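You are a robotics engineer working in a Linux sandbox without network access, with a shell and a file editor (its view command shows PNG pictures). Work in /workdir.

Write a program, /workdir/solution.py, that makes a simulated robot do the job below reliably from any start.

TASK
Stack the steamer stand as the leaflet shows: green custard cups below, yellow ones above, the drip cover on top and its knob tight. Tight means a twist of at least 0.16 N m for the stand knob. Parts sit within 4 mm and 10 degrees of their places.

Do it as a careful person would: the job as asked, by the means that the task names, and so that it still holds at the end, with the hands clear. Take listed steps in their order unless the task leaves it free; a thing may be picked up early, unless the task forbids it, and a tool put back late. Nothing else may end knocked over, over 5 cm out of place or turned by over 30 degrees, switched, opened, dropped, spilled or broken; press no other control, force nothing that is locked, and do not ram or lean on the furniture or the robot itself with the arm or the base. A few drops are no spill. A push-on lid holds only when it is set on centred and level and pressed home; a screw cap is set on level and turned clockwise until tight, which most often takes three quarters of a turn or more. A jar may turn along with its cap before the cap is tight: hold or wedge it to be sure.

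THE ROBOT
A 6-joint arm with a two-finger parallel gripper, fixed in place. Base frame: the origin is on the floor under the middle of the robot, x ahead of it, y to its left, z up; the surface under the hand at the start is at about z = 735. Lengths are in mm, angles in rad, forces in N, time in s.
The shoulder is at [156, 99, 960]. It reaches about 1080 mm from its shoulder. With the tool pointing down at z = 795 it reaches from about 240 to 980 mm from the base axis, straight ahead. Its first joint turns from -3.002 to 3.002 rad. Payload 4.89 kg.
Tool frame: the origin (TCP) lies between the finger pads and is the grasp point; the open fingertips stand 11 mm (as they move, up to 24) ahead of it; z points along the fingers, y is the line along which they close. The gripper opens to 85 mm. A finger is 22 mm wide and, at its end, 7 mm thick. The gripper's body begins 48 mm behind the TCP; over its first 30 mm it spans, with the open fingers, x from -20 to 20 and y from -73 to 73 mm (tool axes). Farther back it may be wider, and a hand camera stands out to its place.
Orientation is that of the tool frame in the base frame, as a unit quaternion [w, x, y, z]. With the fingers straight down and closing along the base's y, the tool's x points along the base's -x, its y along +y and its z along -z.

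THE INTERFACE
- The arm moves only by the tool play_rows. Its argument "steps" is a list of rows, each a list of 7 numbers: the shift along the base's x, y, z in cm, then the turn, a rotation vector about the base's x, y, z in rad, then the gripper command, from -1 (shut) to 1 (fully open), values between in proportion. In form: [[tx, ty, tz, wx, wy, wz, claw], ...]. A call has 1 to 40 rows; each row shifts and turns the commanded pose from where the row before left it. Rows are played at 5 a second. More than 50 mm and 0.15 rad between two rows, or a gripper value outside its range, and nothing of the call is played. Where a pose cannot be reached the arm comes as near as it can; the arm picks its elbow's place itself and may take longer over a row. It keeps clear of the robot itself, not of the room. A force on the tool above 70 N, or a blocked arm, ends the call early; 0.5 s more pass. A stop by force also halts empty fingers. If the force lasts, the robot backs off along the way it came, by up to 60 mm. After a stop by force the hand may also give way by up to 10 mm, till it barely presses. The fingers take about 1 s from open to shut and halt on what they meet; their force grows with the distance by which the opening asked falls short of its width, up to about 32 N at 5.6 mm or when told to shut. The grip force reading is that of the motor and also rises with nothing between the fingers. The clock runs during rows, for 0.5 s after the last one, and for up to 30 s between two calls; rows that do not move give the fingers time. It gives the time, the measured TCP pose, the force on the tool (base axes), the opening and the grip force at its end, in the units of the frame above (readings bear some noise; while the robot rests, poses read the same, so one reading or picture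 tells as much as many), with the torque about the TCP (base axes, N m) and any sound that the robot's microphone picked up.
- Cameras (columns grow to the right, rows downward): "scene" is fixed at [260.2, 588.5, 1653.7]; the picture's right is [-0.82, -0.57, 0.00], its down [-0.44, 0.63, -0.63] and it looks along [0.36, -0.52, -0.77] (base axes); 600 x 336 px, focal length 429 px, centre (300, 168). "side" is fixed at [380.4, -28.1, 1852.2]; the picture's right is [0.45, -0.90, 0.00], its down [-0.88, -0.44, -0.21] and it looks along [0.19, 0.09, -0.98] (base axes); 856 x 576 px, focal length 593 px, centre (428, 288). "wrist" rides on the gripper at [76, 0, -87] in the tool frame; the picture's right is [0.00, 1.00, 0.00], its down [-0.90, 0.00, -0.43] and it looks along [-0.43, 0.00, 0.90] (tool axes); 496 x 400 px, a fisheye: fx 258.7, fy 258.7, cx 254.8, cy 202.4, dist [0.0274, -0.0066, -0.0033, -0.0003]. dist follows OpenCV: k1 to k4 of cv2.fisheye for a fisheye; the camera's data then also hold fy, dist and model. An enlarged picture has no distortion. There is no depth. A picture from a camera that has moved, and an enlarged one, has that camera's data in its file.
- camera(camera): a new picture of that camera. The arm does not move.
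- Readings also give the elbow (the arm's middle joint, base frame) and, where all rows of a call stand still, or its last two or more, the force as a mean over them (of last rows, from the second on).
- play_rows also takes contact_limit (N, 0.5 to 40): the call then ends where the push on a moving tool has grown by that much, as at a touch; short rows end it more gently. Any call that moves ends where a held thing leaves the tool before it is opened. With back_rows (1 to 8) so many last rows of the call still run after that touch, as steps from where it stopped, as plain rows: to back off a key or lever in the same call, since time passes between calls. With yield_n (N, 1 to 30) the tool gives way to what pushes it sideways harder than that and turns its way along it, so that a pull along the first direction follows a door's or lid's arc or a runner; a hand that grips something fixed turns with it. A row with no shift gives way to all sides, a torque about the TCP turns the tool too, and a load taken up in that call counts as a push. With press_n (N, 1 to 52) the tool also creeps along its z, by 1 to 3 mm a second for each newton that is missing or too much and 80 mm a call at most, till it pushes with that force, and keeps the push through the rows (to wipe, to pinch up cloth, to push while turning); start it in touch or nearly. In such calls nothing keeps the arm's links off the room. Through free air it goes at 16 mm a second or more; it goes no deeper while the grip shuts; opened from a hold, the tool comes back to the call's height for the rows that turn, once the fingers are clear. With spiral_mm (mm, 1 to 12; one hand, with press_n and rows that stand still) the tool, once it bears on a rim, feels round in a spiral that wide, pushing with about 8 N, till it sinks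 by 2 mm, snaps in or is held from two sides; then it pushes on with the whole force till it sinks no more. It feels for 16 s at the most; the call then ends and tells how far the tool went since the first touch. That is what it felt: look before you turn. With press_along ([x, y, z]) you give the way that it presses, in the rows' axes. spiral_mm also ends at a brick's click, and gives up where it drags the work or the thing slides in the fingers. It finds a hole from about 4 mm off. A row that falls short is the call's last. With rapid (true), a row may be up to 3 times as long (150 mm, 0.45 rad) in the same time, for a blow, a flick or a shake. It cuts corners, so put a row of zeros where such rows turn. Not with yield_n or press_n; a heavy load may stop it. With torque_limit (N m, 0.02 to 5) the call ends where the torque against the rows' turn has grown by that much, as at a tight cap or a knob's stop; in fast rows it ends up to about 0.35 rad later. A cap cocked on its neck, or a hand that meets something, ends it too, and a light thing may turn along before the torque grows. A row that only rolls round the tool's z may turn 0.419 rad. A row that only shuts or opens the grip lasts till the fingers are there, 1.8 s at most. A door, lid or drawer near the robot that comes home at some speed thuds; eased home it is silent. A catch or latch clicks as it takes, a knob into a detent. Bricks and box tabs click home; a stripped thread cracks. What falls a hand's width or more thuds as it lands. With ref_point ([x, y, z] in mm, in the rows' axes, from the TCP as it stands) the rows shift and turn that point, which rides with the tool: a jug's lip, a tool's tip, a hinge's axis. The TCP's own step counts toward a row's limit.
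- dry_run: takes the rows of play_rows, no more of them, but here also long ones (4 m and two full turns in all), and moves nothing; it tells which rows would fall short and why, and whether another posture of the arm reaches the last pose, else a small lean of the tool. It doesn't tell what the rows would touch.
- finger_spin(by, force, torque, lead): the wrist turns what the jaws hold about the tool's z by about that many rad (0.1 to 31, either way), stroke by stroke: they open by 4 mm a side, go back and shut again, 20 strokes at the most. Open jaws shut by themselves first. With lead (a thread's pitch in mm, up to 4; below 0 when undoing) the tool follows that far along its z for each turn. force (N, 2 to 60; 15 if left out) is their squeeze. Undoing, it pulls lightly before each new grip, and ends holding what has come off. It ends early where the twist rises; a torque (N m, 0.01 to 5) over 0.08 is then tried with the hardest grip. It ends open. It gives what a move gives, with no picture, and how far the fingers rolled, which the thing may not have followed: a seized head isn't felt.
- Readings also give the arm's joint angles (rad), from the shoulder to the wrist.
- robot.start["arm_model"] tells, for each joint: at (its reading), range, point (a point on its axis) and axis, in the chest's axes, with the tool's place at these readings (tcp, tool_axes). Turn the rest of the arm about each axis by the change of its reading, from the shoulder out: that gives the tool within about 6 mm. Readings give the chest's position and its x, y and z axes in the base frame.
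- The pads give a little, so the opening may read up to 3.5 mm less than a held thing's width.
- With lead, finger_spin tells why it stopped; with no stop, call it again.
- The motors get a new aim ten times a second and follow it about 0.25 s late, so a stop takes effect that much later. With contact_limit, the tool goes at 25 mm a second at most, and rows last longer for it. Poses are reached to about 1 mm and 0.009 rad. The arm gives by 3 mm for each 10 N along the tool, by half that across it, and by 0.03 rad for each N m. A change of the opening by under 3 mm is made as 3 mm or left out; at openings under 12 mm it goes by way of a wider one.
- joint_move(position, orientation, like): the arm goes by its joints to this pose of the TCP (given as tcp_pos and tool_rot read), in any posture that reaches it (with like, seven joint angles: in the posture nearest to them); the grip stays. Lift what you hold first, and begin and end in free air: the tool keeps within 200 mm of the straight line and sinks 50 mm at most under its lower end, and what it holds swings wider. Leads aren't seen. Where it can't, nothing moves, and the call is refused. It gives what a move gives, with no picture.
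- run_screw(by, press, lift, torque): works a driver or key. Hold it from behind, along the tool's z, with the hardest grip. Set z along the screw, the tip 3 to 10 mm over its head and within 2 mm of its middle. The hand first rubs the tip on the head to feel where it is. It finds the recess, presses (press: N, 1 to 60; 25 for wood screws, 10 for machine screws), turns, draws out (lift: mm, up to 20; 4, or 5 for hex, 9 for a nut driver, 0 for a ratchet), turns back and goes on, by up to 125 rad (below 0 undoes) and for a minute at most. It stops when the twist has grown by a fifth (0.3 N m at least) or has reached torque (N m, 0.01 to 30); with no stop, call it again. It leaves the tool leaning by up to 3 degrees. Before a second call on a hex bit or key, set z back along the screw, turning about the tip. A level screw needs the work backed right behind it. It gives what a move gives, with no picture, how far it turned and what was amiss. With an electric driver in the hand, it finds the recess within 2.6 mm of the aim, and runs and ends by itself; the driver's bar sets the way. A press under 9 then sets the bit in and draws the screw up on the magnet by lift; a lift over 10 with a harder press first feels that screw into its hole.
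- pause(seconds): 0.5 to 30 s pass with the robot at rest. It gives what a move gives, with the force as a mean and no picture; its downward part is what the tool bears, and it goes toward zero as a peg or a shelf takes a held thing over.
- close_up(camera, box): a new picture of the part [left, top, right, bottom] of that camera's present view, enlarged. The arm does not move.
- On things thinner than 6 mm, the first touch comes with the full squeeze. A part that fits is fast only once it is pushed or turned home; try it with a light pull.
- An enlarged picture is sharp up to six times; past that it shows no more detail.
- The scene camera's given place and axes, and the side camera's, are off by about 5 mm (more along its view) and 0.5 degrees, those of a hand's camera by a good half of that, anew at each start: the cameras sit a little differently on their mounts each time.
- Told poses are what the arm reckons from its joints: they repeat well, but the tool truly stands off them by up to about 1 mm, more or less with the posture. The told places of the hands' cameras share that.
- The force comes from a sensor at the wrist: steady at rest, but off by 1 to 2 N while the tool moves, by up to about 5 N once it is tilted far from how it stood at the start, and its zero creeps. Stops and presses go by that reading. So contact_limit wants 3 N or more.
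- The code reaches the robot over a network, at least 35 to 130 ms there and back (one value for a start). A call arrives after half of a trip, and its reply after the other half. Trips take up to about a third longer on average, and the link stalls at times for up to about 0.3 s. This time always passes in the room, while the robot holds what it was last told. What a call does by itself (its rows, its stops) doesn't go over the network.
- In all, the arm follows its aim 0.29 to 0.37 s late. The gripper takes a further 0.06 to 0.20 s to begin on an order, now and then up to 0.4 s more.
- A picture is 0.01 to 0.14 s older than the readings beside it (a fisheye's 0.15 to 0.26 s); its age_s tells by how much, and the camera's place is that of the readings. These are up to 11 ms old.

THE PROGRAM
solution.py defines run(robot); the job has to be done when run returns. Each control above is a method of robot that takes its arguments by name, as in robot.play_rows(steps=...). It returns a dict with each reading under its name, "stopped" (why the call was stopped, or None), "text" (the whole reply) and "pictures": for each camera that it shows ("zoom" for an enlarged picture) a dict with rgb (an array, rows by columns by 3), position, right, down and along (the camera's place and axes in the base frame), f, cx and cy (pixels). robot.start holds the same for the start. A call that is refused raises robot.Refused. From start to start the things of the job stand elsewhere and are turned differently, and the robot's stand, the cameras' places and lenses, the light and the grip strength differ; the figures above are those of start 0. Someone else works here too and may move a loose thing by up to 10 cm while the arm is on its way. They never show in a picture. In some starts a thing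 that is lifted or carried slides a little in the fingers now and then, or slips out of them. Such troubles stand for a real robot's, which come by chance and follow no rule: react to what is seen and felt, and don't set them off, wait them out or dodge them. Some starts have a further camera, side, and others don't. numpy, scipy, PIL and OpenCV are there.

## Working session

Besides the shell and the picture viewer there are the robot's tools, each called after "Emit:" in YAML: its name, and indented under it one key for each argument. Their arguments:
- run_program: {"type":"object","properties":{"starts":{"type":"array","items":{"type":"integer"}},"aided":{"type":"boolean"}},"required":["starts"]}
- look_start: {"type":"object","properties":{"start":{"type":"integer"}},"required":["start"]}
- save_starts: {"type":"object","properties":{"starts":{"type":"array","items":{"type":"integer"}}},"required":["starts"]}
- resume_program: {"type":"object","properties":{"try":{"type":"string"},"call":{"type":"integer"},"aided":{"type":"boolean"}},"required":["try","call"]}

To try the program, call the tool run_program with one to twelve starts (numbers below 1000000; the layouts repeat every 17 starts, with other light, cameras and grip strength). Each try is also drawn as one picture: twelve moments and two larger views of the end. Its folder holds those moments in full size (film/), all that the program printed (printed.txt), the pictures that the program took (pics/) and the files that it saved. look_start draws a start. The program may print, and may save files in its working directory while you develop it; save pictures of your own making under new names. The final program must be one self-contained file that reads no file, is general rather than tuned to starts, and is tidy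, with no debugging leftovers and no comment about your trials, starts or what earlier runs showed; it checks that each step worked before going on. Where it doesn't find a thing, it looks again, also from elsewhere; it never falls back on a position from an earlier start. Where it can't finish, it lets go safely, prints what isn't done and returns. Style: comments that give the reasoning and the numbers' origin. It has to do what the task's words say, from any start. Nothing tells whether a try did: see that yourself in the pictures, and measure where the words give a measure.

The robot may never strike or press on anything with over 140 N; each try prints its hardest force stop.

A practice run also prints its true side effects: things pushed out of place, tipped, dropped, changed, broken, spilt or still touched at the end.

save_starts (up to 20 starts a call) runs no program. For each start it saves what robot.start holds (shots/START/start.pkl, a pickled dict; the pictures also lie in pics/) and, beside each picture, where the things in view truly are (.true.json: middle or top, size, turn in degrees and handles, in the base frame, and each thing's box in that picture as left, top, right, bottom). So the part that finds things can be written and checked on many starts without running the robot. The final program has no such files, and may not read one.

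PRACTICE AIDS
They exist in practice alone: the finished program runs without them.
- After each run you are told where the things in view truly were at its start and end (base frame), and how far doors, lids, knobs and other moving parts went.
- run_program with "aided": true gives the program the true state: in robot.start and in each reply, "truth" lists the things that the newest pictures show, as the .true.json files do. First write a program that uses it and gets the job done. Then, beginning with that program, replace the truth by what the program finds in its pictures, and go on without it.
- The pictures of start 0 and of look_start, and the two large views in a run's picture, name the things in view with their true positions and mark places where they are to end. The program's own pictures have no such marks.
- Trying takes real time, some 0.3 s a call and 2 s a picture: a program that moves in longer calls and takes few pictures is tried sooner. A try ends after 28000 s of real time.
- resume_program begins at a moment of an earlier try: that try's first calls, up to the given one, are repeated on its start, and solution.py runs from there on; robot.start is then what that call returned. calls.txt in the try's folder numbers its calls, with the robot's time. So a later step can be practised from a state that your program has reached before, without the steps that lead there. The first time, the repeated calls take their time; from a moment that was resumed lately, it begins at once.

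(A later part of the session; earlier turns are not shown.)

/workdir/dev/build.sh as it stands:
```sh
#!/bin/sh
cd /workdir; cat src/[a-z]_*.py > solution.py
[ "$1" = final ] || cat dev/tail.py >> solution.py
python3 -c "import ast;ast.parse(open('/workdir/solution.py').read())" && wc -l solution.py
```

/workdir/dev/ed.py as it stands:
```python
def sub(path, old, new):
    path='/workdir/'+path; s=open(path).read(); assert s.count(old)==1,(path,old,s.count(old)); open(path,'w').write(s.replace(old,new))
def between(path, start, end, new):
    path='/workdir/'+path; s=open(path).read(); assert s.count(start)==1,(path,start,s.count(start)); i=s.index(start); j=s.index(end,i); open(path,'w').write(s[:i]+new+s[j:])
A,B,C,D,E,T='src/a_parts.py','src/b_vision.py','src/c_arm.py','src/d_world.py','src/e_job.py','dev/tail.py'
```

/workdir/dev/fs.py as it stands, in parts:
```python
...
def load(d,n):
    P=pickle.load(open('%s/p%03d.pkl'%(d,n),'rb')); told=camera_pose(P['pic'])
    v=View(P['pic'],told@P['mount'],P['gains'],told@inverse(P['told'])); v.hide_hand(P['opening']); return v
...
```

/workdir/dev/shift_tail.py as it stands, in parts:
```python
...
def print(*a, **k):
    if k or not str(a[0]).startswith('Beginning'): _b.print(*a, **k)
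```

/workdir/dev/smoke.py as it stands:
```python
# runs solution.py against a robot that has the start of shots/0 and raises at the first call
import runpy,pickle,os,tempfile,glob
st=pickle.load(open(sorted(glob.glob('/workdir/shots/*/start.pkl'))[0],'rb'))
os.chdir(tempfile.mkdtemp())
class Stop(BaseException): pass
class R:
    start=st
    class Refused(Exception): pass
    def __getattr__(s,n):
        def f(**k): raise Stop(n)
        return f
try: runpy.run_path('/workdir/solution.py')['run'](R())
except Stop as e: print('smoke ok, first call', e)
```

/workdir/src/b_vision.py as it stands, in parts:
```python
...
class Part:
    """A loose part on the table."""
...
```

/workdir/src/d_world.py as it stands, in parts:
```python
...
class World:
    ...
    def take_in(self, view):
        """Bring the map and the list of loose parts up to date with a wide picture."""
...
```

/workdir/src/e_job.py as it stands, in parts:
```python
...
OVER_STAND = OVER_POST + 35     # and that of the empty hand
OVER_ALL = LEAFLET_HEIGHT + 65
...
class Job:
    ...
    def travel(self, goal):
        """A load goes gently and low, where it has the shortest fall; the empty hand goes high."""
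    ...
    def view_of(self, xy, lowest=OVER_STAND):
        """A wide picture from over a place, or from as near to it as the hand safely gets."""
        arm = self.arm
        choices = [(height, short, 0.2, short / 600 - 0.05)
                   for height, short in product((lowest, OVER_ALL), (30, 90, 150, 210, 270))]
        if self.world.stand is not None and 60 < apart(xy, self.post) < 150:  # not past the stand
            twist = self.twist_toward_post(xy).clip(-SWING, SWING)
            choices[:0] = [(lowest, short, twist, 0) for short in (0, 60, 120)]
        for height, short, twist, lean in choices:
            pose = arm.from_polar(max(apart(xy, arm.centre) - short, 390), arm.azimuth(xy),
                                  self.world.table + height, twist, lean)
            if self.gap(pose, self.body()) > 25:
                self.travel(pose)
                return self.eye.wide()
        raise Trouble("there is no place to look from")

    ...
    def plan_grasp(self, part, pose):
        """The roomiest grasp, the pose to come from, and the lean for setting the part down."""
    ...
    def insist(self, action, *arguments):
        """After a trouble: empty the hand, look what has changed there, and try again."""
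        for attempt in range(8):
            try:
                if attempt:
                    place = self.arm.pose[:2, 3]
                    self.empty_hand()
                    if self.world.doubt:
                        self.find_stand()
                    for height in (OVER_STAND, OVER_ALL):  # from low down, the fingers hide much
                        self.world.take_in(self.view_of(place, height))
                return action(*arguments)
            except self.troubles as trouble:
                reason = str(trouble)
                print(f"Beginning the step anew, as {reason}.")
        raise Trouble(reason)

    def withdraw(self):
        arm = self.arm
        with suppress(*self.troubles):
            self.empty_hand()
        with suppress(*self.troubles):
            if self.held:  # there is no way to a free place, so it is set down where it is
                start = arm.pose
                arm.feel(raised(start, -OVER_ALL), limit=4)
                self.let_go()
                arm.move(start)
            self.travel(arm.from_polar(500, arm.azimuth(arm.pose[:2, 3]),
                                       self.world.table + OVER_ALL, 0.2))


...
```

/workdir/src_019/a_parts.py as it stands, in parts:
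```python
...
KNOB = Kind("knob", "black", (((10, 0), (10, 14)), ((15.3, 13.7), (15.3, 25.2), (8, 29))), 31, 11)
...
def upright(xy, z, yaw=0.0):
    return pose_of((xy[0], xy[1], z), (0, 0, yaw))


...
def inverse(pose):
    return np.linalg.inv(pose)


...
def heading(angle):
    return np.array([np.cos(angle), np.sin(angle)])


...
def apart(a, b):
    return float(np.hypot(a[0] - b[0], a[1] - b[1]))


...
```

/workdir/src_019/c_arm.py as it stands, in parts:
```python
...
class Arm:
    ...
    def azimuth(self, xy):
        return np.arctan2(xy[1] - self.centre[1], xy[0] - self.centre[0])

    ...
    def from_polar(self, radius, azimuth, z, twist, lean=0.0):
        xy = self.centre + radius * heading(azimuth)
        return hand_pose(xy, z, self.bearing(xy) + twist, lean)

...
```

```bash
cd /workdir && for s in 4 111 9 14; do echo "-- $s: $(grep -c EMULATED runs/024_start$s/log.txt) shifts, $(grep -c 'TROUBLE in lose_stand' runs/024_start$s/log.txt) lose; other: $(grep '^!! TROUBLE' runs/024_start$s/log.txt | grep -v lose_stand | cut -c14-60 | uniq -c | tr '\n' ';')"; done; n=$(grep -n EMULATED runs/024_start14/log.txt | tail -1 | cut -d: -f1); sed -n "$n,+75p" runs/024_start14/log.txt | grep -v -E 'play_rows.*s\) $|close_up|camera' | cut -c1-170
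```

```text
-- 4: 5 shifts, 5 lose; other:       1  travel a move fell short (stopped in row 12: t;      1  travel a move fell short (stopped in row 10: t;      1  pick_up a move fell short (stopped in row 5: t;
-- 111: 5 shifts, 5 lose; other: 
-- 9: 5 shifts, 5 lose; other:       1  measure the green cup isn't as it was seen;      1  travel a move fell short (stopped in row 10: t;      1  travel a move fell short (stopped in row 12: t;
-- 14: 5 shifts, 5 lose; other:       1  measure the cup tier isn't as it was seen;      1  travel a move fell short (stopped in row 5: th;      1  pick_up a move fell short (stopped in row 7: t;      1  pick_up a move fell short (stopped in row 6: t;      1  travel a move fell short (stopped in row 8: th;      1  travel a move fell short (stopped in row 36: t;      6  view_of there is no place to look from;
!! EMULATED turn -17 shift [-8.6, 77.4] true post [489.2, 364.0]
> start_knob 145.0
> hover_over_post 145.0 3.2
    = travel [609.2, 0.81, 938.81, 2.65, 0.01]
> locate_stand
    fit fit_deck drip cover q=0.04 n=4 [477.5, 437.5, 844.6] yaw 29.4 tilt 0.7 d_tool [-2.5, 3.4, -0.1] [-0.9, -0.1, 0.0] 
> lose_stand
!! TROUBLE in lose_stand the stand isn't where it was
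> set_aside 0.0
  #620 play_rows 40  t=1162 [200.8, 374.7, 855.6] F [-0.2, 0.3, 0.3] M [-0.07, -0.06, -0.07] op 23.2 0.0 j6 -0.202 (8s) heard: thud | stopped in row 36: the held thing le
!! TROUBLE in travel a move fell short (stopped in row 36: the held thing left the tool; the commanded pose is now the measured one)
> let_go
> find_stand
> spot_stand
> view_of [480.6, 441.4] 340.0
    = travel [579.54, 0.81, 1074.8, 0.2, 0.0]
> view_of [486.4, 362.4] 205.5
    = travel [559.52, 0.7, 940.3, 1.18, 0.0]
    = travel [561.1, 0.7, 940.3, 0.24, 0.0]
    fit fit_deck drip cover q=1.00 n=102 [488.5, 363.2, 844.5] yaw 29.4 tilt 0.2 d_tool [-1.4, 0.9, 0.0] [0.0, 0.0, -0.0] 
> view_of [200.8, 374.7] 205.5
    = travel [390.0, 1.21, 940.3, 0.2, 0.0]
    = take_in 1: *k(187,224)
> view_of [200.8, 374.7] 340.0
!! TROUBLE in view_of there is no place to look from
> view_of [197.0, 364.9] 205.5
    = travel [390.0, 1.21, 940.3, 0.2, 0.0]
    = take_in 1: *k(186,224)
> view_of [197.0, 364.9] 340.0
!! TROUBLE in view_of there is no place to look from
> view_of [197.5, 365.6] 205.5
    = travel [390.0, 1.21, 940.3, 0.2, 0.0]
    = take_in 1: *k(187,224)
> view_of [197.5, 365.6] 340.0
!! TROUBLE in view_of there is no place to look from
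> view_of [197.6, 365.3] 205.5
    = travel [390.0, 1.21, 940.3, 0.2, 0.0]
    = take_in 1: *k(186,224)
> view_of [197.6, 365.3] 340.0
!! TROUBLE in view_of there is no place to look from
> view_of [197.7, 364.8] 205.5
    = travel [390.0, 1.21, 940.3, 0.2, 0.0]
    = take_in 1: *k(186,224)
> view_of [197.7, 364.8] 340.0
!! TROUBLE in view_of there is no place to look from
> view_of [197.3, 365.2] 205.5
    = travel [390.0, 1.21, 940.3, 0.2, 0.0]
    = take_in 1: *k(187,224)
> view_of [197.3, 365.2] 340.0
!! TROUBLE in view_of there is no place to look from
> withdraw
    = travel [500.0, 1.21, 1074.8, 0.2, 0.0]
END real 1367
```

```bash
cd /workdir && cat > /tmp/e.py <<'EOF'
exec(open('dev/ed.py').read())
sub(E,'''        for height, short, twist, lean in choices:
            pose = arm.from_polar(max(apart(xy, arm.centre) - short, 390), arm.azimuth(xy),
''','''        for (height, short, twist, lean), nearest in product(choices, (390, 480)):
            pose = arm.from_polar(max(apart(xy, arm.centre) - short, nearest), arm.azimuth(xy),
''')
sub(E,'''                        self.world.take_in(self.view_of(place, height))
''','''                        with suppress(*self.troubles):
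                            self.world.take_in(self.view_of(place, height))
''')
EOF
python3 /tmp/e.py; awk 'length>100' src/*.py; cat > /tmp/cov.py <<'EOF'
# where on the table is there no place to look from, or no grasp?
import pickle,sys
exec(''.join(open('/workdir/src/%s.py'%n).read() for n in ('a_parts','b_vision','c_arm','d_world','e_job')))
class R:
    start=pickle.load(open('/workdir/shots/%s/start.pkl'%sys.argv[1],'rb'))
    class Refused(Exception): pass
j=Job(R()); j.travel=lambda p:None; j.eye.wide=lambda:None
print('ahead %.2f'%j.ahead)
for r in (200,250,300,350,400,600,950,1000,1050,1100):
    o=''
    for a in np.arange(-1.4,1.9,0.2):
        xy=j.arm.centre+r*heading(a); c=''
        for h in (OVER_STAND,OVER_ALL):
            try: j.view_of(xy,h); c+='v'
            except Trouble: c+='-'
        try: j.plan_grasp(Part(KNOB,xy),upright(xy,735)); c+='g'
        except Trouble: c+='-'
        o+=c+' '
    print('%4d'%r,o)
EOF
python3 /tmp/cov.py 14
```

```text
ahead 0.90
 200 vvg vvg vvg vvg vvg vvg vvg vvg vvg vvg vvg vvg vvg vvg vvg vvg vvg 
 250 vvg vvg vvg vvg vvg vvg vvg vvg vvg vvg vvg vvg vvg vvg vvg vvg vvg 
 300 vvg vvg vvg vvg vvg vvg vvg vvg vvg vvg vvg vvg vvg vvg vvg vvg vvg 
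 350 vvg vvg vvg vvg vvg vvg vvg vvg vvg vvg vvg vvg vvg vvg vvg vvg vvg 
 400 vvg vvg vvg vvg vvg vvg vvg vvg vvg vvg vvg vvg vvg vvg vvg vvg vvg 
 600 vvg vvg vvg vvg vvg vvg vvg vvg vvg vvg vvg vvg vvg vvg vvg vvg vvg 
 950 vvg vvg vvg vvg vvg vvg vvg vvg vvg vvg vvg vvg vvg vvg vvg vvg vvg 
1000 vvg vvg vvg vvg vvg vvg vvg vvg vvg vvg vvg vvg vvg vvg vvg vvg vvg 
1050 vv- vv- vv- vv- vv- vv- vv- vv- vv- vv- vv- vv- vv- vv- vv- vv- vv- 
1100 vv- vv- vv- vv- vv- vv- vv- vv- vv- vv- vv- vv- vv- vv- vv- vv- vv- 
```

```bash
cd /workdir && cat > dev/cov.py <<'EOF'
# which places have a way for: high view -> low view -> hover -> (held) over the stand -> high view
import pickle,sys
exec(''.join(open('/workdir/src/%s.py'%n).read() for n in ('a_parts','b_vision','c_arm','d_world','e_job')))
class R:
    start=pickle.load(open('/workdir/shots/14/start.pkl','rb'))
    class Refused(Exception): pass
j=Job(R()); j.eye.wide=lambda:None
def mv(*poses,**k):
    q=Rotation.from_matrix(poses[-1][:3,:3]).as_quat(); j.arm.reading=dict(j.arm.reading,tcp_pos=poses[-1][:3,3],tool_rot=q[[3,0,1,2]])
j.arm.move=mv
for r in eval(sys.argv[1]):
    o=''
    for a in np.arange(-1.2,1.9,0.3):
        xy=j.arm.centre+r*heading(a); c='.'; j.held=None; mv(j.arm.from_polar(600,a*0.6,735+340,0.2))
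        try:
            c='1'; j.view_of(xy); c='2'; j.view_of(xy,OVER_ALL); c='3'; j.view_of(xy); c='4'
            g,h,l=j.plan_grasp(Part(KNOB,xy),upright(xy,735)); c='5'; j.travel(h)
            c='6'; j.view_of(xy); j.travel(h); j.held=(KNOB,inverse(g)@upright(xy,735)); c='7'
            j.travel(j.arm.from_polar(600,a*0.6,735+200,0.2,l)); c='.'
        except Trouble: pass
        o+=c+' '
    print('%4d'%r,o,flush=True)
EOF
(python3 dev/cov.py "(220,260,300,350)" > /tmp/c1.txt &  python3 dev/cov.py "(420,900,960,1000)" > /tmp/c2.txt; wait); cat /tmp/c1.txt /tmp/c2.txt
```

```text
 220 . . . . . . . . . . 1 
 260 . . . . . . . . . . 1 
 300 . . . . . . . . . . 1 
 350 . . . . . . . . . . 1 
 420 . . . . . . . . . . 1 
 900 . . . . . . . . . . . 
 960 . . . . . . . . . . . 
1000 . . . . . . . . . . . 
```

```bash
cd /workdir && sh dev/build.sh final && python3 dev/smoke.py 2>&1 | tail -2; python3 - <<'EOF'
import ast,re
s=open('/workdir/solution.py').read(); t=ast.parse(s)
names=set()
for n in ast.walk(t):
    if isinstance(n,(ast.FunctionDef,ast.ClassDef)): names.add(n.name)
for n in t.body:
    if isinstance(n,ast.Assign):
        for x in ast.walk(n.targets[0]):
            if isinstance(x,ast.Name): names.add(x.id)
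    if isinstance(n,(ast.Import,ast.ImportFrom)):
        for a in n.names: names.add(a.asname or a.name)
print('unused:',[n for n in names if len(re.findall(r'\b%s\b'%n,s))<2 and not n.startswith('__')])
# unused locals
for f in ast.walk(t):
    if isinstance(f,ast.FunctionDef):
        st={x.id for x in ast.walk(f) if isinstance(x,ast.Name) and isinstance(x.ctx,ast.Store)}|{a.arg for a in f.args.args}
        ld={x.id for x in ast.walk(f) if isinstance(x,ast.Name) and isinstance(x.ctx,ast.Load)}
        u=st-ld-{'_','self'}
        if u: print(f.name,u)
print([l for l in s.split('\n') if re.search(r'open\(|pickle|truth|print\(',l)])
EOF
rm -rf src_025; cp -r src src_025; cp solution.py final_025.py
```

```text
1664 solution.py
smoke ok, first call play_rows
unused: ['run']
post_edges {'kind'}
['                print(f"Beginning the step anew, as {reason}.")', '        print("The stand is stacked and its knob is tight.")', '        print(f"Gave up, as {trouble}. Not done:", ", ".join(left + ["tightening the knob."]))']
```

Emit:
run_program:
  starts: [200,201,202,203,204,205,206,207,208,209,210,211]

```text
start 200: the program ran to its end; ended at 827 s after 448 calls; force stops 0; side effects: none; picture: runs/025_start200/film.png
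truly, at the start (base frame, mm): steamer stand foot middle [440.0, -405.0, 810.0], turned 106.0 degrees; short spacer middle [659.0, -724.0, 745.0], turned 141.0 degrees; cup tier middle [500.0, -207.0, 744.0], turned -93.0 degrees; green custard cup middle [743.0, -127.0, 750.0], turned -155.0 degrees; green custard cup middle [819.0, 34.0, 750.0], turned -9.0 degrees; green custard cup middle [556.0, -771.0, 750.0], turned 133.0 degrees; green custard cup middle [500.0, -575.0, 750.0], turned 108.0 degrees; long spacer middle [620.0, -373.0, 750.0], turned 130.0 degrees; cup tier middle [765.0, -299.0, 744.0], turned 96.0 degrees; yellow custard cup middle [652.0, 45.0, 750.0], turned 171.0 degrees; yellow custard cup middle [516.0, -51.0, 750.0], turned 7.0 degrees; yellow custard cup middle [799.0, -562.0, 750.0], turned 6.0 degrees; yellow custard cup middle [751.0, -471.0, 750.0], turned 76.0 degrees; short spacer middle [349.0, -720.0, 745.0], turned 106.0 degrees; drip cover middle [666.0, -602.0, 750.0], turned 86.0 degrees; stand knob middle [532.0, -683.0, 749.0], turned -93.0 degrees
truly, at the end (base frame, mm): steamer stand foot middle [440.0, -405.0, 810.0], turned 106.0 degrees; short spacer middle [439.0, -405.0, 845.0], turned 141.0 degrees; cup tier middle [440.0, -405.0, 778.0], turned -74.0 degrees; green custard cup middle [416.0, -448.0, 773.0], turned -84.0 degrees; green custard cup middle [465.0, -360.0, 773.0], turned -130.0 degrees; green custard cup middle [396.0, -380.0, 773.0], turned 158.0 degrees; green custard cup middle [483.0, -429.0, 773.0], turned -50.0 degrees; long spacer middle [440.0, -405.0, 802.0], turned 120.0 degrees; cup tier middle [440.0, -405.0, 826.0], turned 106.0 degrees; yellow custard cup middle [415.0, -448.0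, 821.0], turned 80.0 degrees; yellow custard cup middle [396.0, -379.0, 821.0], turned 12.0 degrees; yellow custard cup middle [483.0, -430.0, 821.0], turned -103.0 degrees; short spacer middle [440.0, -406.0, 759.0], turned 119.0 degrees; drip cover middle [441.0, -405.0, 859.0], turned 82.0 degrees; stand knob middle [440.0, -405.0, 889.0], turned 10.0 degrees
The stand is stacked and its knob is tight.

start 201: the program ran to its end; ended at 948 s after 512 calls; force stops 0; side effects: none; picture: runs/025_start201/film.png
truly, at the start (base frame, mm): steamer stand foot middle [489.0, 364.0, 810.0], turned -133.0 degrees; short spacer middle [524.0, 77.0, 745.0], turned 136.0 degrees; cup tier middle [368.0, 490.0, 744.0], turned -46.0 degrees; green custard cup middle [250.0, 641.0, 750.0], turned -48.0 degrees; green custard cup middle [373.0, 248.0, 750.0], turned -91.0 degrees; green custard cup middle [880.0, 188.0, 750.0], turned -133.0 degrees; green custard cup middle [416.0, 167.0, 750.0], turned 95.0 degrees; long spacer middle [610.0, 511.0, 750.0], turned -149.0 degrees; cup tier middle [470.0, 651.0, 744.0], turned -50.0 degrees; yellow custard cup middle [183.0, 576.0, 750.0], turned 25.0 degrees; yellow custard cup middle [433.0, 853.0, 750.0], turned 127.0 degrees; yellow custard cup middle [541.0, 198.0, 750.0], turned 173.0 degrees; yellow custard cup middle [653.0, 234.0, 750.0], turned 101.0 degrees; short spacer middle [575.0, 464.0, 745.0], turned 135.0 degrees; drip cover middle [715.0, 395.0, 750.0], turned -52.0 degrees; stand knob middle [776.0, 154.0, 749.0], turned -40.0 degrees
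truly, at the end (base frame, mm): steamer stand foot middle [489.0, 364.0, 810.0], turned -133.0 degrees; short spacer middle [489.0, 364.0, 845.0], turned 172.0 degrees; cup tier middle [489.0, 364.0, 826.0], turned -43.0 degrees; green custard cup middle [487.0, 414.0, 773.0], turned 155.0 degrees; green custard cup middle [538.0, 366.0, 773.0], turned 65.0 degrees; green custard cup middle [491.0, 313.0, 773.0], turned -57.0 degrees; green custard cup middle [440.0, 363.0, 773.0], turned 82.0 degrees; long spacer middle [489.0, 364.0, 802.0], turned -157.0 degrees; cup tier middle [489.0, 364.0, 778.0], turned -43.0 degrees; yellow custard cup middle [487.0, 414.0, 821.0], turned -139.0 degrees; yellow custard cup middle [491.0, 314.0, 821.0], turned 151.0 degrees; yellow custard cup middle [539.0, 366.0, 821.0], turned -25.0 degrees; yellow custard cup middle [439.0, 362.0, 821.0], turned 83.0 degrees; short spacer middle [489.0, 365.0, 759.0], turned 128.0 degrees; drip cover middle [489.0, 364.0, 859.0], turned -44.0 degrees; stand knob middle [489.0, 364.0, 889.0], turned 23.0 degrees
Beginning the step anew, as the stand isn't where it was.
Beginning the step anew, as a move fell short (stopped in row 5: the held thing left the tool; the commanded pose is now the measured one).
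Beginning the step anew, as a move fell short (stopped in row 9: the held thing left the tool; the commanded pose is now the measured one).
The stand is stacked and its knob is tight.

start 202: the program ran to its end; ended at 918 s after 464 calls; force stops 0; side effects: none; picture: runs/025_start202/film.png
truly, at the start (base frame, mm): steamer stand foot middle [636.0, -3.0, 810.0], turned -92.0 degrees; short spacer middle [696.0, -308.0, 745.0], turned 133.0 degrees; cup tier middle [392.0, 104.0, 744.0], turned -121.0 degrees; green custard cup middle [520.0, 374.0, 750.0], turned -150.0 degrees; green custard cup middle [608.0, 125.0, 750.0], turned 62.0 degrees; green custard cup middle [686.0, -401.0, 750.0], turned -46.0 degrees; green custard cup middle [377.0, -278.0, 750.0], turned -133.0 degrees; long spacer middle [596.0, -362.0, 750.0], turned -2.0 degrees; cup tier middle [747.0, 193.0, 744.0], turned 176.0 degrees; yellow custard cup middle [850.0, 360.0, 750.0], turned 36.0 degrees; yellow custard cup middle [767.0, 32.0, 750.0], turned 73.0 degrees; yellow custard cup middle [487.0, -81.0, 750.0], turned 118.0 degrees; yellow custard cup middle [848.0, -409.0, 750.0], turned 47.0 degrees; short spacer middle [921.0, -231.0, 745.0], turned 32.0 degrees; drip cover middle [687.0, -181.0, 750.0], turned -97.0 degrees; stand knob middle [534.0, -329.0, 749.0], turned -141.0 degrees
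truly, at the end (base frame, mm): steamer stand foot middle [636.0, -3.0, 810.0], turned -92.0 degrees; short spacer middle [637.0, -3.0, 759.0], turned 164.0 degrees; cup tier middle [637.0, -3.0, 826.0], turned -93.0 degrees; green custard cup middle [672.0, 32.0, 773.0], turned 36.0 degrees; green custard cup middle [671.0, -39.0, 773.0], turned -128.0 degrees; green custard cup middle [603.0, 33.0, 773.0], turned -59.0 degrees; green custard cup middle [601.0, -38.0, 773.0], turned -40.0 degrees; long spacer middle [637.0, -3.0, 802.0], turned -23.0 degrees; cup tier middle [636.0, -3.0, 778.0], turned 179.0 degrees; yellow custard cup middle [674.0, 30.0, 821.0], turned -127.0 degrees; yellow custard cup middle [671.0, -40.0, 821.0], turned -158.0 degrees; yellow custard cup middle [603.0, 34.0, 821.0], turned 88.0 degrees; yellow custard cup middle [599.0, -38.0, 821.0], turned 114.0 degrees; short spacer middle [637.0, -3.0, 845.0], turned -31.0 degrees; drip cover middle [636.0, -4.0, 859.0], turned -81.0 degrees; stand knob middle [636.0, -3.0, 889.0], turned -6.0 degrees
Beginning the step anew, as a move fell short (stopped in row 6: the held thing left the tool; the commanded pose is now the measured one).
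The stand is stacked and its knob is tight.

start 203: the program ran to its end; ended at 801 s after 427 calls; force stops 0; side effects: none; picture: runs/025_start203/film.png
truly, at the start (base frame, mm): steamer stand foot middle [230.0, 554.0, 810.0], turned -42.0 degrees; short spacer middle [595.0, 608.0, 745.0], turned -29.0 degrees; cup tier middle [289.0, 333.0, 744.0], turned 32.0 degrees; green custard cup middle [387.0, 895.0, 750.0], turned 43.0 degrees; green custard cup middle [67.0, 738.0, 750.0], turned -101.0 degrees; green custard cup middle [411.0, 227.0, 750.0], turned -77.0 degrees; green custard cup middle [480.0, 307.0, 750.0], turned -122.0 degrees; long spacer middle [541.0, 616.0, 750.0], turned 34.0 degrees; cup tier middle [378.0, 660.0, 744.0], turned -37.0 degrees; yellow custard cup middle [243.0, 806.0, 750.0], turned 79.0 degrees; yellow custard cup middle [157.0, 705.0, 750.0], turned 138.0 degrees; yellow custard cup middle [609.0, 211.0, 750.0], turned 105.0 degrees; yellow custard cup middle [403.0, 487.0, 750.0], turned -127.0 degrees; short spacer middle [719.0, 323.0, 745.0], turned -54.0 degrees; drip cover middle [646.0, 480.0, 750.0], turned -45.0 degrees; stand knob middle [489.0, 61.0, 749.0], turned -150.0 degrees
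truly, at the end (base frame, mm): steamer stand foot middle [230.0, 554.0, 810.0], turned -42.0 degrees; short spacer middle [230.0, 554.0, 759.0], turned 4.0 degrees; cup tier middle [230.0, 554.0, 826.0], turned 47.0 degrees; green custard cup middle [232.0, 503.0, 773.0], turned 63.0 degrees; green custard cup middle [227.0, 605.0, 773.0], turned 85.0 degrees; green custard cup middle [179.0, 551.0, 773.0], turned -97.0 degrees; green custard cup middle [279.0, 556.0, 773.0], turned 30.0 degrees; long spacer middle [230.0, 554.0, 802.0], turned 61.0 degrees; cup tier middle [229.0, 554.0, 778.0], turned -42.0 degrees; yellow custard cup middle [232.0, 504.0, 821.0], turned 92.0 degrees; yellow custard cup middle [228.0, 604.0, 821.0], turned -32.0 degrees; yellow custard cup middle [180.0, 552.0, 821.0], turned 88.0 degrees; yellow custard cup middle [281.0, 556.0, 821.0], turned 3.0 degrees; short spacer middle [230.0, 554.0, 845.0], turned -8.0 degrees; drip cover middle [230.0, 554.0, 859.0], turned -13.0 degrees; stand knob middle [230.0, 554.0, 889.0], turned 39.0 degrees
Beginning the step anew, as the green cup isn't as it was seen.
The stand is stacked and its knob is tight.

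start 204: the program ran to its end; ended at 808 s after 403 calls; force stops 0; side effects: none; picture: runs/025_start204/film.png
truly, at the start (base frame, mm): steamer stand foot middle [419.0, 6.0, 810.0], turned 3.0 degrees; short spacer middle [574.0, 12.0, 745.0], turned 64.0 degrees; cup tier middle [550.0, 185.0, 744.0], turned -90.0 degrees; green custard cup middle [751.0, 429.0, 750.0], turned 85.0 degrees; green custard cup middle [374.0, 128.0, 750.0], turned 171.0 degrees; green custard cup middle [322.0, -200.0, 750.0], turned 66.0 degrees; green custard cup middle [414.0, -261.0, 750.0], turned 9.0 degrees; long spacer middle [656.0, -46.0, 750.0], turned -2.0 degrees; cup tier middle [752.0, 164.0, 744.0], turned -19.0 degrees; yellow custard cup middle [681.0, 326.0, 750.0], turned -10.0 degrees; yellow custard cup middle [574.0, 328.0, 750.0], turned -179.0 degrees; yellow custard cup middle [668.0, -217.0, 750.0], turned -106.0 degrees; yellow custard cup middle [615.0, -317.0, 750.0], turned 46.0 degrees; short spacer middle [650.0, -145.0, 745.0], turned -53.0 degrees; drip cover middle [771.0, -50.0, 750.0], turned -173.0 degrees; stand knob middle [770.0, -302.0, 749.0], turned 90.0 degrees
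truly, at the end (base frame, mm): steamer stand foot middle [419.0, 5.0, 810.0], turned 2.0 degrees; short spacer middle [418.0, 6.0, 759.0], turned 80.0 degrees; cup tier middle [419.0, 5.0, 778.0], turned -88.0 degrees; green custard cup middle [385.0, -32.0, 773.0], turned 98.0 degrees; green custard cup middle [456.0, -28.0, 773.0], turned -16.0 degrees; green custard cup middle [382.0, 40.0, 773.0], turned 74.0 degrees; green custard cup middle [452.0, 42.0, 773.0], turned -80.0 degrees; long spacer middle [419.0, 5.0, 802.0], turned 7.0 degrees; cup tier middle [419.0, 5.0, 826.0], turned 2.0 degrees; yellow custard cup middle [386.0, -31.0, 821.0], turned 9.0 degrees; yellow custard cup middle [452.0, 42.0, 821.0], turned 18.0 degrees; yellow custard cup middle [455.0, -29.0, 821.0], turned 51.0 degrees; yellow custard cup middle [381.0, 40.0, 821.0], turned 35.0 degrees; short spacer middle [419.0, 5.0, 845.0], turned -39.0 degrees; drip cover middle [419.0, 6.0, 859.0], turned -169.0 degrees; stand knob middle [419.0, 5.0, 889.0], turned -146.0 degrees
The stand is stacked and its knob is tight.

start 205: the program ran to its end; ended at 895 s after 484 calls; force stops 0; side effects: none; picture: runs/025_start205/film.png
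truly, at the start (base frame, mm): steamer stand foot middle [673.0, 519.0, 810.0], turned 38.0 degrees; short spacer middle [630.0, 395.0, 745.0], turned -115.0 degrees; cup tier middle [341.0, 391.0, 744.0], turned -176.0 degrees; green custard cup middle [227.0, 652.0, 750.0], turned 24.0 degrees; green custard cup middle [361.0, 853.0, 750.0], turned 45.0 degrees; green custard cup middle [946.0, 215.0, 750.0], turned -119.0 degrees; green custard cup middle [688.0, 275.0, 750.0], turned -137.0 degrees; long spacer middle [688.0, 681.0, 750.0], turned -88.0 degrees; cup tier middle [481.0, 651.0, 744.0], turned -31.0 degrees; yellow custard cup middle [239.0, 548.0, 750.0], turned 142.0 degrees; yellow custard cup middle [450.0, 880.0, 750.0], turned -61.0 degrees; yellow custard cup middle [916.0, 305.0, 750.0], turned -164.0 degrees; yellow custard cup middle [718.0, 146.0, 750.0], turned 68.0 degrees; short spacer middle [833.0, 250.0, 745.0], turned 141.0 degrees; drip cover middle [826.0, 412.0, 750.0], turned -44.0 degrees; stand knob middle [461.0, 215.0, 749.0], turned 14.0 degrees
truly, at the end (base frame, mm): steamer stand foot middle [673.0, 519.0, 810.0], turned 37.0 degrees; short spacer middle [673.0, 519.0, 759.0], turned -109.0 degrees; cup tier middle [672.0, 519.0, 826.0], turned -143.0 degrees; green custard cup middle [679.0, 569.0, 773.0], turned -147.0 degrees; green custard cup middle [667.0, 470.0, 773.0], turned 56.0 degrees; green custard cup middle [622.0, 526.0, 773.0], turned -141.0 degrees; green custard cup middle [722.0, 513.0, 773.0], turned 14.0 degrees; long spacer middle [672.0, 519.0, 802.0], turned -91.0 degrees; cup tier middle [673.0, 519.0, 778.0], turned -52.0 degrees; yellow custard cup middle [679.0, 568.0, 821.0],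 turned -24.0 degrees; yellow custard cup middle [666.0, 469.0, 821.0], turned -49.0 degrees; yellow custard cup middle [722.0, 512.0, 821.0], turned -14.0 degrees; yellow custard cup middle [623.0, 525.0, 821.0], turned 49.0 degrees; short spacer middle [673.0, 519.0, 845.0], turned 160.0 degrees; drip cover middle [673.0, 519.0, 859.0], turned -35.0 degrees; stand knob middle [673.0, 519.0, 889.0], turned 156.0 degrees
The stand is stacked and its knob is tight.

start 206: the program ran to its end; ended at 780 s after 399 calls; force stops 0; side effects: none; picture: runs/025_start206/film.png
truly, at the start (base frame, mm): steamer stand foot middle [481.0, 2.0, 810.0], turned 104.0 degrees; short spacer middle [617.0, -404.0, 745.0], turned -36.0 degrees; cup tier middle [441.0, 193.0, 744.0], turned 93.0 degrees; green custard cup middle [516.0, 398.0, 750.0], turned -30.0 degrees; green custard cup middle [778.0, 456.0, 750.0], turned -100.0 degrees; green custard cup middle [399.0, -152.0, 750.0], turned 76.0 degrees; green custard cup middle [588.0, -291.0, 750.0], turned -6.0 degrees; long spacer middle [823.0, 19.0, 750.0], turned -33.0 degrees; cup tier middle [726.0, 165.0, 744.0], turned -98.0 degrees; yellow custard cup middle [631.0, 424.0, 750.0], turned -144.0 degrees; yellow custard cup middle [433.0, 328.0, 750.0], turned 157.0 degrees; yellow custard cup middle [814.0, -271.0, 750.0], turned -23.0 degrees; yellow custard cup middle [709.0, -275.0, 750.0], turned 96.0 degrees; short spacer middle [669.0, 40.0, 745.0], turned 148.0 degrees; drip cover middle [758.0, -109.0, 750.0], turned -86.0 degrees; stand knob middle [513.0, -214.0, 749.0], turned -91.0 degrees
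truly, at the end (base frame, mm): steamer stand foot middle [481.0, 2.0, 810.0], turned 104.0 degrees; short spacer middle [481.0, 2.0, 845.0], turned -1.0 degrees; cup tier middle [481.0, 2.0, 778.0], turned 104.0 degrees; green custard cup middle [507.0, 44.0, 773.0], turned 170.0 degrees; green custard cup middle [454.0, -42.0, 773.0], turned -75.0 degrees; green custard cup middle [524.0, -24.0, 773.0], turned -109.0 degrees; green custard cup middle [438.0, 28.0, 773.0], turned -6.0 degrees; long spacer middle [481.0, 2.0, 802.0], turned -37.0 degrees; cup tier middle [481.0, 2.0, 826.0], turned -76.0 degrees; yellow custard cup middle [507.0, 44.0, 821.0], turned 57.0 degrees; yellow custard cup middle [524.0, -25.0, 821.0], turned -100.0 degrees; yellow custard cup middle [455.0, -41.0, 821.0], turned 54.0 degrees; yellow custard cup middle [438.0, 29.0, 821.0], turned 87.0 degrees; short spacer middle [481.0, 2.0, 759.0], turned 143.0 degrees; drip cover middle [481.0, 2.0, 859.0], turned -78.0 degrees; stand knob middle [481.0, 2.0, 889.0], turned 50.0 degrees
The stand is stacked and its knob is tight.

start 207: the program ran to its end; ended at 759 s after 405 calls; force stops 0; side effects: none; picture: runs/025_start207/film.png
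truly, at the start (base frame, mm): steamer stand foot middle [549.0, 402.0, 810.0], turned -46.0 degrees; short spacer middle [626.0, 157.0, 745.0], turned 169.0 degrees; cup tier middle [272.0, 369.0, 744.0], turned 46.0 degrees; green custard cup middle [227.0, 641.0, 750.0], turned -110.0 degrees; green custard cup middle [367.0, 500.0, 750.0], turned 166.0 degrees; green custard cup middle [557.0, 239.0, 750.0], turned 111.0 degrees; green custard cup middle [872.0, 72.0, 750.0], turned 149.0 degrees; long spacer middle [468.0, 267.0, 750.0], turned 179.0 degrees; cup tier middle [515.0, 622.0, 744.0], turned -45.0 degrees; yellow custard cup middle [84.0, 438.0, 750.0], turned -134.0 degrees; yellow custard cup middle [301.0, 737.0, 750.0], turned -114.0 degrees; yellow custard cup middle [428.0, 206.0, 750.0], turned -11.0 degrees; yellow custard cup middle [532.0, 119.0, 750.0], turned -62.0 degrees; short spacer middle [894.0, 259.0, 745.0], turned -8.0 degrees; drip cover middle [759.0, 342.0, 750.0], turned -58.0 degrees; stand knob middle [742.0, 55.0, 749.0], turned -41.0 degrees
truly, at the end (base frame, mm): steamer stand foot middle [549.0, 402.0, 810.0], turned -46.0 degrees; short spacer middle [549.0, 402.0, 759.0], turned -155.0 degrees; cup tier middle [549.0, 402.0, 826.0], turned 45.0 degrees; green custard cup middle [549.0, 452.0, 773.0], turned 83.0 degrees; green custard cup middle [499.0, 403.0, 773.0], turned 109.0 degrees; green custard cup middle [599.0, 402.0, 773.0], turned -99.0 degrees; green custard cup middle [549.0, 351.0, 773.0], turned -129.0 degrees; long spacer middle [550.0, 401.0, 802.0], turned -171.0 degrees; cup tier middle [549.0, 402.0, 778.0], turned -46.0 degrees; yellow custard cup middle [549.0, 351.0, 821.0], turned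 -118.0 degrees; yellow custard cup middle [550.0, 452.0, 821.0], turned 82.0 degrees; yellow custard cup middle [599.0, 402.0, 821.0], turned 147.0 degrees; yellow custard cup middle [499.0, 402.0, 821.0], turned -73.0 degrees; short spacer middle [549.0, 402.0, 845.0], turned 20.0 degrees; drip cover middle [549.0, 402.0, 859.0], turned -47.0 degrees; stand knob middle [549.0, 402.0, 889.0], turned 112.0 degrees
The stand is stacked and its knob is tight.

start 208: the program ran to its end; ended at 819 s after 430 calls; force stops 0; side effects: none; picture: runs/025_start208/film.png
truly, at the start (base frame, mm): steamer stand foot middle [571.0, 655.0, 810.0], turned -50.0 degrees; short spacer middle [370.0, 518.0, 745.0], turned 18.0 degrees; cup tier middle [270.0, 606.0, 744.0], turned -46.0 degrees; green custard cup middle [300.0, 835.0, 750.0], turned -42.0 degrees; green custard cup middle [323.0, 462.0, 750.0], turned 67.0 degrees; green custard cup middle [669.0, 201.0, 750.0], turned 142.0 degrees; green custard cup middle [470.0, 222.0, 750.0], turned -129.0 degrees; long spacer middle [490.0, 286.0, 750.0], turned 140.0 degrees; cup tier middle [400.0, 750.0, 744.0], turned -44.0 degrees; yellow custard cup middle [223.0, 796.0, 750.0], turned -108.0 degrees; yellow custard cup middle [348.0, 962.0, 750.0], turned 34.0 degrees; yellow custard cup middle [464.0, 482.0, 750.0], turned -16.0 degrees; yellow custard cup middle [877.0, 465.0, 750.0], turned 106.0 degrees; short spacer middle [509.0, 347.0, 745.0], turned 112.0 degrees; drip cover middle [696.0, 518.0, 750.0], turned 126.0 degrees; stand knob middle [448.0, 401.0, 749.0], turned 19.0 degrees
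truly, at the end (base frame, mm): steamer stand foot middle [571.0, 655.0, 810.0], turned -50.0 degrees; short spacer middle [572.0, 656.0, 759.0], turned -13.0 degrees; cup tier middle [571.0, 655.0, 826.0], turned -50.0 degrees; green custard cup middle [567.0, 605.0, 773.0], turned -32.0 degrees; green custard cup middle [576.0, 706.0, 773.0], turned -85.0 degrees; green custard cup middle [521.0, 660.0, 773.0], turned 119.0 degrees; green custard cup middle [620.0, 651.0, 773.0], turned 22.0 degrees; long spacer middle [571.0, 656.0, 802.0], turned 153.0 degrees; cup tier middle [571.0, 656.0, 778.0], turned -50.0 degrees; yellow custard cup middle [520.0, 660.0, 821.0], turned 167.0 degrees; yellow custard cup middle [566.0, 606.0, 821.0], turned 41.0 degrees; yellow custard cup middle [577.0, 706.0, 821.0], turned -160.0 degrees; yellow custard cup middle [621.0, 651.0, 821.0], turned -112.0 degrees; short spacer middle [571.0, 656.0, 845.0], turned 127.0 degrees; drip cover middle [571.0, 656.0, 859.0], turned 136.0 degrees; stand knob middle [571.0, 655.0, 889.0], turned 148.0 degrees
The stand is stacked and its knob is tight.

start 209: the program ran to its end; ended at 812 s after 428 calls; force stops 0; side effects: none; picture: runs/025_start209/film.png
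truly, at the start (base frame, mm): steamer stand foot middle [558.0, 555.0, 810.0], turned -46.0 degrees; short spacer middle [485.0, 412.0, 745.0], turned -77.0 degrees; cup tier middle [374.0, 618.0, 744.0], turned -47.0 degrees; green custard cup middle [351.0, 960.0, 750.0], turned -159.0 degrees; green custard cup middle [179.0, 472.0, 750.0], turned 120.0 degrees; green custard cup middle [603.0, 158.0, 750.0], turned 140.0 degrees; green custard cup middle [520.0, 354.0, 750.0], turned -135.0 degrees; long spacer middle [423.0, 476.0, 750.0], turned 131.0 degrees; cup tier middle [500.0, 763.0, 744.0], turned -47.0 degrees; yellow custard cup middle [211.0, 760.0, 750.0], turned 130.0 degrees; yellow custard cup middle [342.0, 823.0, 750.0], turned 65.0 degrees; yellow custard cup middle [692.0, 286.0, 750.0], turned -5.0 degrees; yellow custard cup middle [764.0, 210.0, 750.0], turned 20.0 degrees; short spacer middle [644.0, 444.0, 745.0], turned 22.0 degrees; drip cover middle [762.0, 495.0, 750.0], turned -43.0 degrees; stand knob middle [587.0, 391.0, 749.0], turned -169.0 degrees
truly, at the end (base frame, mm): steamer stand foot middle [558.0, 555.0, 810.0], turned -46.0 degrees; short spacer middle [558.0, 554.0, 845.0], turned -72.0 degrees; cup tier middle [558.0, 555.0, 778.0], turned -46.0 degrees; green custard cup middle [556.0, 505.0, 773.0], turned -147.0 degrees; green custard cup middle [559.0, 604.0, 773.0], turned -37.0 degrees; green custard cup middle [508.0, 556.0, 773.0], turned 125.0 degrees; green custard cup middle [608.0, 554.0, 773.0], turned 13.0 degrees; long spacer middle [558.0, 554.0, 802.0], turned 119.0 degrees; cup tier middle [558.0, 555.0, 826.0], turned -46.0 degrees; yellow custard cup middle [557.0, 504.0, 821.0], turned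 138.0 degrees; yellow custard cup middle [558.0, 605.0, 821.0], turned -99.0 degrees; yellow custard cup middle [608.0, 553.0, 821.0], turned 152.0 degrees; yellow custard cup middle [508.0, 555.0, 821.0], turned 3.0 degrees; short spacer middle [558.0, 555.0, 759.0], turned 38.0 degrees; drip cover middle [558.0, 555.0, 859.0], turned -33.0 degrees; stand knob middle [558.0, 555.0, 889.0], turned -83.0 degrees
Beginning the step anew, as the green cup isn't between the fingers.
The stand is stacked and its knob is tight.

start 210: the program ran to its end; ended at 764 s after 402 calls; force stops 0; side effects: none; picture: runs/025_start210/film.png
truly, at the start (base frame, mm): steamer stand foot middle [630.0, -100.0, 810.0], turned -90.0 degrees; short spacer middle [391.0, -226.0, 745.0], turned 65.0 degrees; cup tier middle [534.0, 80.0, 744.0], turned -93.0 degrees; green custard cup middle [479.0, 237.0, 750.0], turned 21.0 degrees; green custard cup middle [770.0, -101.0, 750.0], turned 147.0 degrees; green custard cup middle [719.0, -519.0, 750.0], turned -113.0 degrees; green custard cup middle [736.0, -434.0, 750.0], turned -122.0 degrees; long spacer middle [645.0, -425.0, 750.0], turned 29.0 degrees; cup tier middle [736.0, 104.0, 744.0], turned -74.0 degrees; yellow custard cup middle [410.0, -95.0, 750.0], turned 17.0 degrees; yellow custard cup middle [515.0, -130.0, 750.0], turned 75.0 degrees; yellow custard cup middle [644.0, -507.0, 750.0], turned -172.0 degrees; yellow custard cup middle [477.0, -249.0, 750.0], turned -46.0 degrees; short spacer middle [547.0, -481.0, 745.0], turned -20.0 degrees; drip cover middle [677.0, -276.0, 750.0], turned -91.0 degrees; stand knob middle [398.0, -332.0, 749.0], turned 14.0 degrees
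truly, at the end (base frame, mm): steamer stand foot middle [630.0, -100.0, 810.0], turned -90.0 degrees; short spacer middle [631.0, -100.0, 759.0], turned 90.0 degrees; cup tier middle [630.0, -100.0, 778.0], turned -91.0 degrees; green custard cup middle [666.0, -66.0, 773.0], turned -140.0 degrees; green custard cup middle [665.0, -135.0, 773.0], turned -72.0 degrees; green custard cup middle [594.0, -135.0, 773.0], turned -35.0 degrees; green custard cup middle [596.0, -64.0, 773.0], turned -137.0 degrees; long spacer middle [630.0, -99.0, 802.0], turned 54.0 degrees; cup tier middle [630.0, -100.0, 826.0], turned -90.0 degrees; yellow custard cup middle [667.0, -64.0, 821.0], turned -92.0 degrees; yellow custard cup middle [667.0, -135.0, 821.0], turned -161.0 degrees; yellow custard cup middle [595.0, -136.0, 821.0], turned -90.0 degrees; yellow custard cup middle [594.0, -64.0, 821.0], turned -56.0 degrees; short spacer middle [631.0, -100.0, 845.0], turned 9.0 degrees; drip cover middle [630.0, -99.0, 859.0], turned -77.0 degrees; stand knob middle [630.0, -100.0, 889.0], turned 116.0 degrees
The stand is stacked and its knob is tight.

start 211: the program ran to its end; ended at 812 s after 401 calls; force stops 0; side effects: none; picture: runs/025_start211/film.png
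truly, at the start (base frame, mm): steamer stand foot middle [401.0, 334.0, 810.0], turned -48.0 degrees; short spacer middle [460.0, 457.0, 745.0], turned -8.0 degrees; cup tier middle [176.0, 425.0, 744.0], turned 96.0 degrees; green custard cup middle [320.0, 532.0, 750.0], turned 18.0 degrees; green custard cup middle [82.0, 730.0, 750.0], turned 174.0 degrees; green custard cup middle [541.0, 477.0, 750.0], turned 155.0 degrees; green custard cup middle [704.0, 153.0, 750.0], turned 16.0 degrees; long spacer middle [510.0, 166.0, 750.0], turned -16.0 degrees; cup tier middle [461.0, 669.0, 744.0], turned -39.0 degrees; yellow custard cup middle [252.0, 663.0, 750.0], turned 174.0 degrees; yellow custard cup middle [304.0, 821.0, 750.0], turned 76.0 degrees; yellow custard cup middle [761.0, 228.0, 750.0], turned -129.0 degrees; yellow custard cup middle [814.0, 446.0, 750.0], turned 159.0 degrees; short spacer middle [371.0, 496.0, 745.0], turned 23.0 degrees; drip cover middle [668.0, 363.0, 750.0], turned 70.0 degrees; stand knob middle [440.0, 143.0, 749.0], turned 69.0 degrees
truly, at the end (base frame, mm): steamer stand foot middle [401.0, 334.0, 810.0], turned -48.0 degrees; short spacer middle [402.0, 334.0, 759.0], turned -10.0 degrees; cup tier middle [401.0, 333.0, 778.0], turned 41.0 degrees; green custard cup middle [350.0, 336.0, 773.0], turned -78.0 degrees; green custard cup middle [398.0, 283.0, 773.0], turned 169.0 degrees; green custard cup middle [452.0, 331.0, 773.0], turned -73.0 degrees; green custard cup middle [404.0, 384.0, 773.0], turned -90.0 degrees; long spacer middle [401.0, 334.0, 802.0], turned 12.0 degrees; cup tier middle [401.0, 334.0, 826.0], turned -49.0 degrees; yellow custard cup middle [451.0, 330.0, 821.0], turned -85.0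 degrees; yellow custard cup middle [397.0, 283.0, 821.0], turned 95.0 degrees; yellow custard cup middle [351.0, 338.0, 821.0], turned -152.0 degrees; yellow custard cup middle [405.0, 383.0, 821.0], turned 32.0 degrees; short spacer middle [401.0, 334.0, 845.0], turned 10.0 degrees; drip cover middle [401.0, 334.0, 859.0], turned 82.0 degrees; stand knob middle [401.0, 334.0, 889.0], turned -155.0 degrees
The stand is stacked and its knob is tight.
```

```bash
cd /workdir && ls runs/025_start200 runs/025_start200/film | tr '\n' ' '; ls runs/025_start200/pics | grep -c png; ls runs/025_start200/pics | grep png | tail -22 | tr '\n' ' '; tail -4 runs/025_start200/calls.txt; cat runs/025_start200/printed.txt; cmp solution.py final_025.py && echo same
```

```text
runs/025_start200: calls.txt film film.png pics printed.txt solution.py  runs/025_start200/film: 00_0s.png 01_49s.png 02_75s.png 03_110s.png 04_143s.png 05_183s.png 06_243s.png 07_316s.png 08_403s.png 09_540s.png 10_676s.png 11_827s.png 160
391_zoom.png 392_zoom.png 398_zoom.png 399_zoom.png 401_wrist.png 404_zoom.png 407_zoom.png 410_zoom.png 412_zoom.png 414_zoom.png 420_zoom.png 422_wrist.png 425_zoom.png 428_zoom.png 431_zoom.png 433_zoom.png 434_zoom.png 441_zoom.png 442_zoom.png 445_zoom.png 491_zoom.png 492_zoom.png 445 819.1 s play_rows
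446 819.1 s close_up
447 819.2 s close_up
448 826.7 s play_rows
The stand is stacked and its knob is tight.
same
```

```bash
cd /workdir && P=runs/025_start200/pics; python3 - <<'EOF'
import cv2,numpy as np
P='/workdir/runs/025_start200/'
ims=[cv2.imread(P+f) for f in ('pics/398_zoom.png','pics/420_zoom.png','pics/491_zoom.png','film/11_827s.png')]
cv2.imwrite('/workdir/v/m.png',np.hstack([cv2.resize(i,(int(i.shape[1]*330/i.shape[0]),330),interpolation=cv2.INTER_AREA) for i in ims]))
EOF
for s in 100 101 103 104 105 106 107 108 109 110 111; do grep -A40 '^> draw_tight' runs/019_start$s/log.txt | grep 'press_n.: 10' | tail -1 | sed -E 's/.* M \[[^,]*,[^,]*, ([^]]*)\].*/\1/' ; done | tr '\n' ' '; for d in runs/02[134]_*; do grep -A40 '^> draw_tight' $d/log.txt | grep 'press_n.: 10' | tail -1 | sed -E 's/.* M \[[^,]*,[^,]*, ([^]]*)\].*/\1/' ; done | tr '\n' ' '
```

```text
0.23 0.27 0.3 0.26 0.28 0.29 0.26 0.39 0.3 0.29 0.25 0.32 0.41 0.3 0.18 0.33 0.31 0.31 0.31 
```

View /workdir/v/m.png

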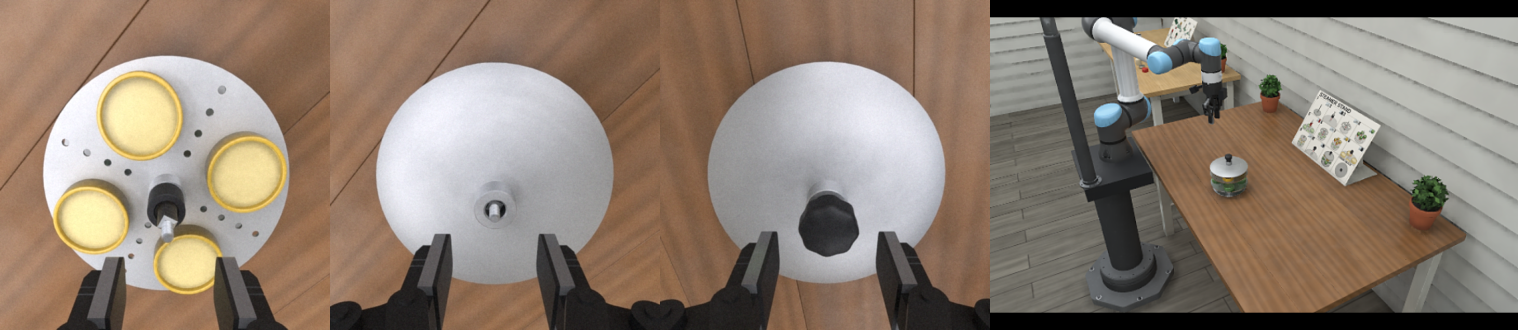

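```bash
cd /workdir && python3 - <<'EOF'
import glob,re
for d in sorted(glob.glob('runs/019_*')+glob.glob('runs/02[134]_*')):
    L=open(d+'/log.txt').read().split('\n'); I=[i for i,l in enumerate(L) if l.startswith('> draw_tight')]
    if not I: continue
    mz=lambda l: float(re.search(r' M \[[^,]*,[^,]*, ([^\]]*)\]',l).group(1))
    i=I[-1]; idle=mz(next(l for l in L[i::-1] if 'contact_limit' in l))
    T=[mz(l) for l in L[i:] if "'press_n': 10" in l]
    after=[mz(l) for l in L[i:] if 'play_rows' in l and 'press_n' not in l]
    print(d[5:],'idle %.2f after %.2f'%(idle,sum(after)/len(after)),'twist',[round(t-idle,2) for t in T[-3:]])
EOF
```

```text
019_start100 idle 0.02 after 0.01 twist [0.33, 0.21]
019_start101 idle -0.03 after -0.03 twist [0.21, 0.23, 0.3]
019_start103 idle 0.00 after 0.00 twist [0.23, 0.24, 0.3]
019_start104 idle -0.04 after -0.04 twist [0.2, 0.27, 0.3]
019_start105 idle -0.01 after 0.01 twist [0.2, 0.26, 0.29]
019_start106 idle 0.01 after -0.01 twist [0.2, 0.27, 0.28]
019_start107 idle -0.02 after 0.00 twist [0.2, 0.24, 0.28]
019_start108 idle 0.02 after 0.02 twist [0.21, 0.28, 0.37]
019_start109 idle 0.00 after -0.00 twist [0.18, 0.26, 0.3]
019_start110 idle 0.00 after -0.02 twist [0.23, 0.26, 0.29]
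019_start111 idle -0.02 after -0.01 twist [0.2, 0.28, 0.27]
021_start102 idle -0.02 after -0.02 twist [0.22, 0.28, 0.34]
023_start111 idle -0.01 after -0.00 twist [0.21, 0.24, 0.42]
023_start13 idle 0.02 after 0.01 twist [0.25, 0.24, 0.28]
023_start14 idle -0.09 after -0.09 twist [0.24, 0.26, 0.27]
023_start6 idle -0.01 after 0.01 twist [0.16, 0.25, 0.34]
024_start111 idle -0.01 after -0.00 twist [0.2, 0.32]
024_start4 idle 0.00 after -0.00 twist [0.25, 0.24, 0.31]
024_start9 idle 0.00 after 0.00 twist [0.21, 0.24, 0.31]
```

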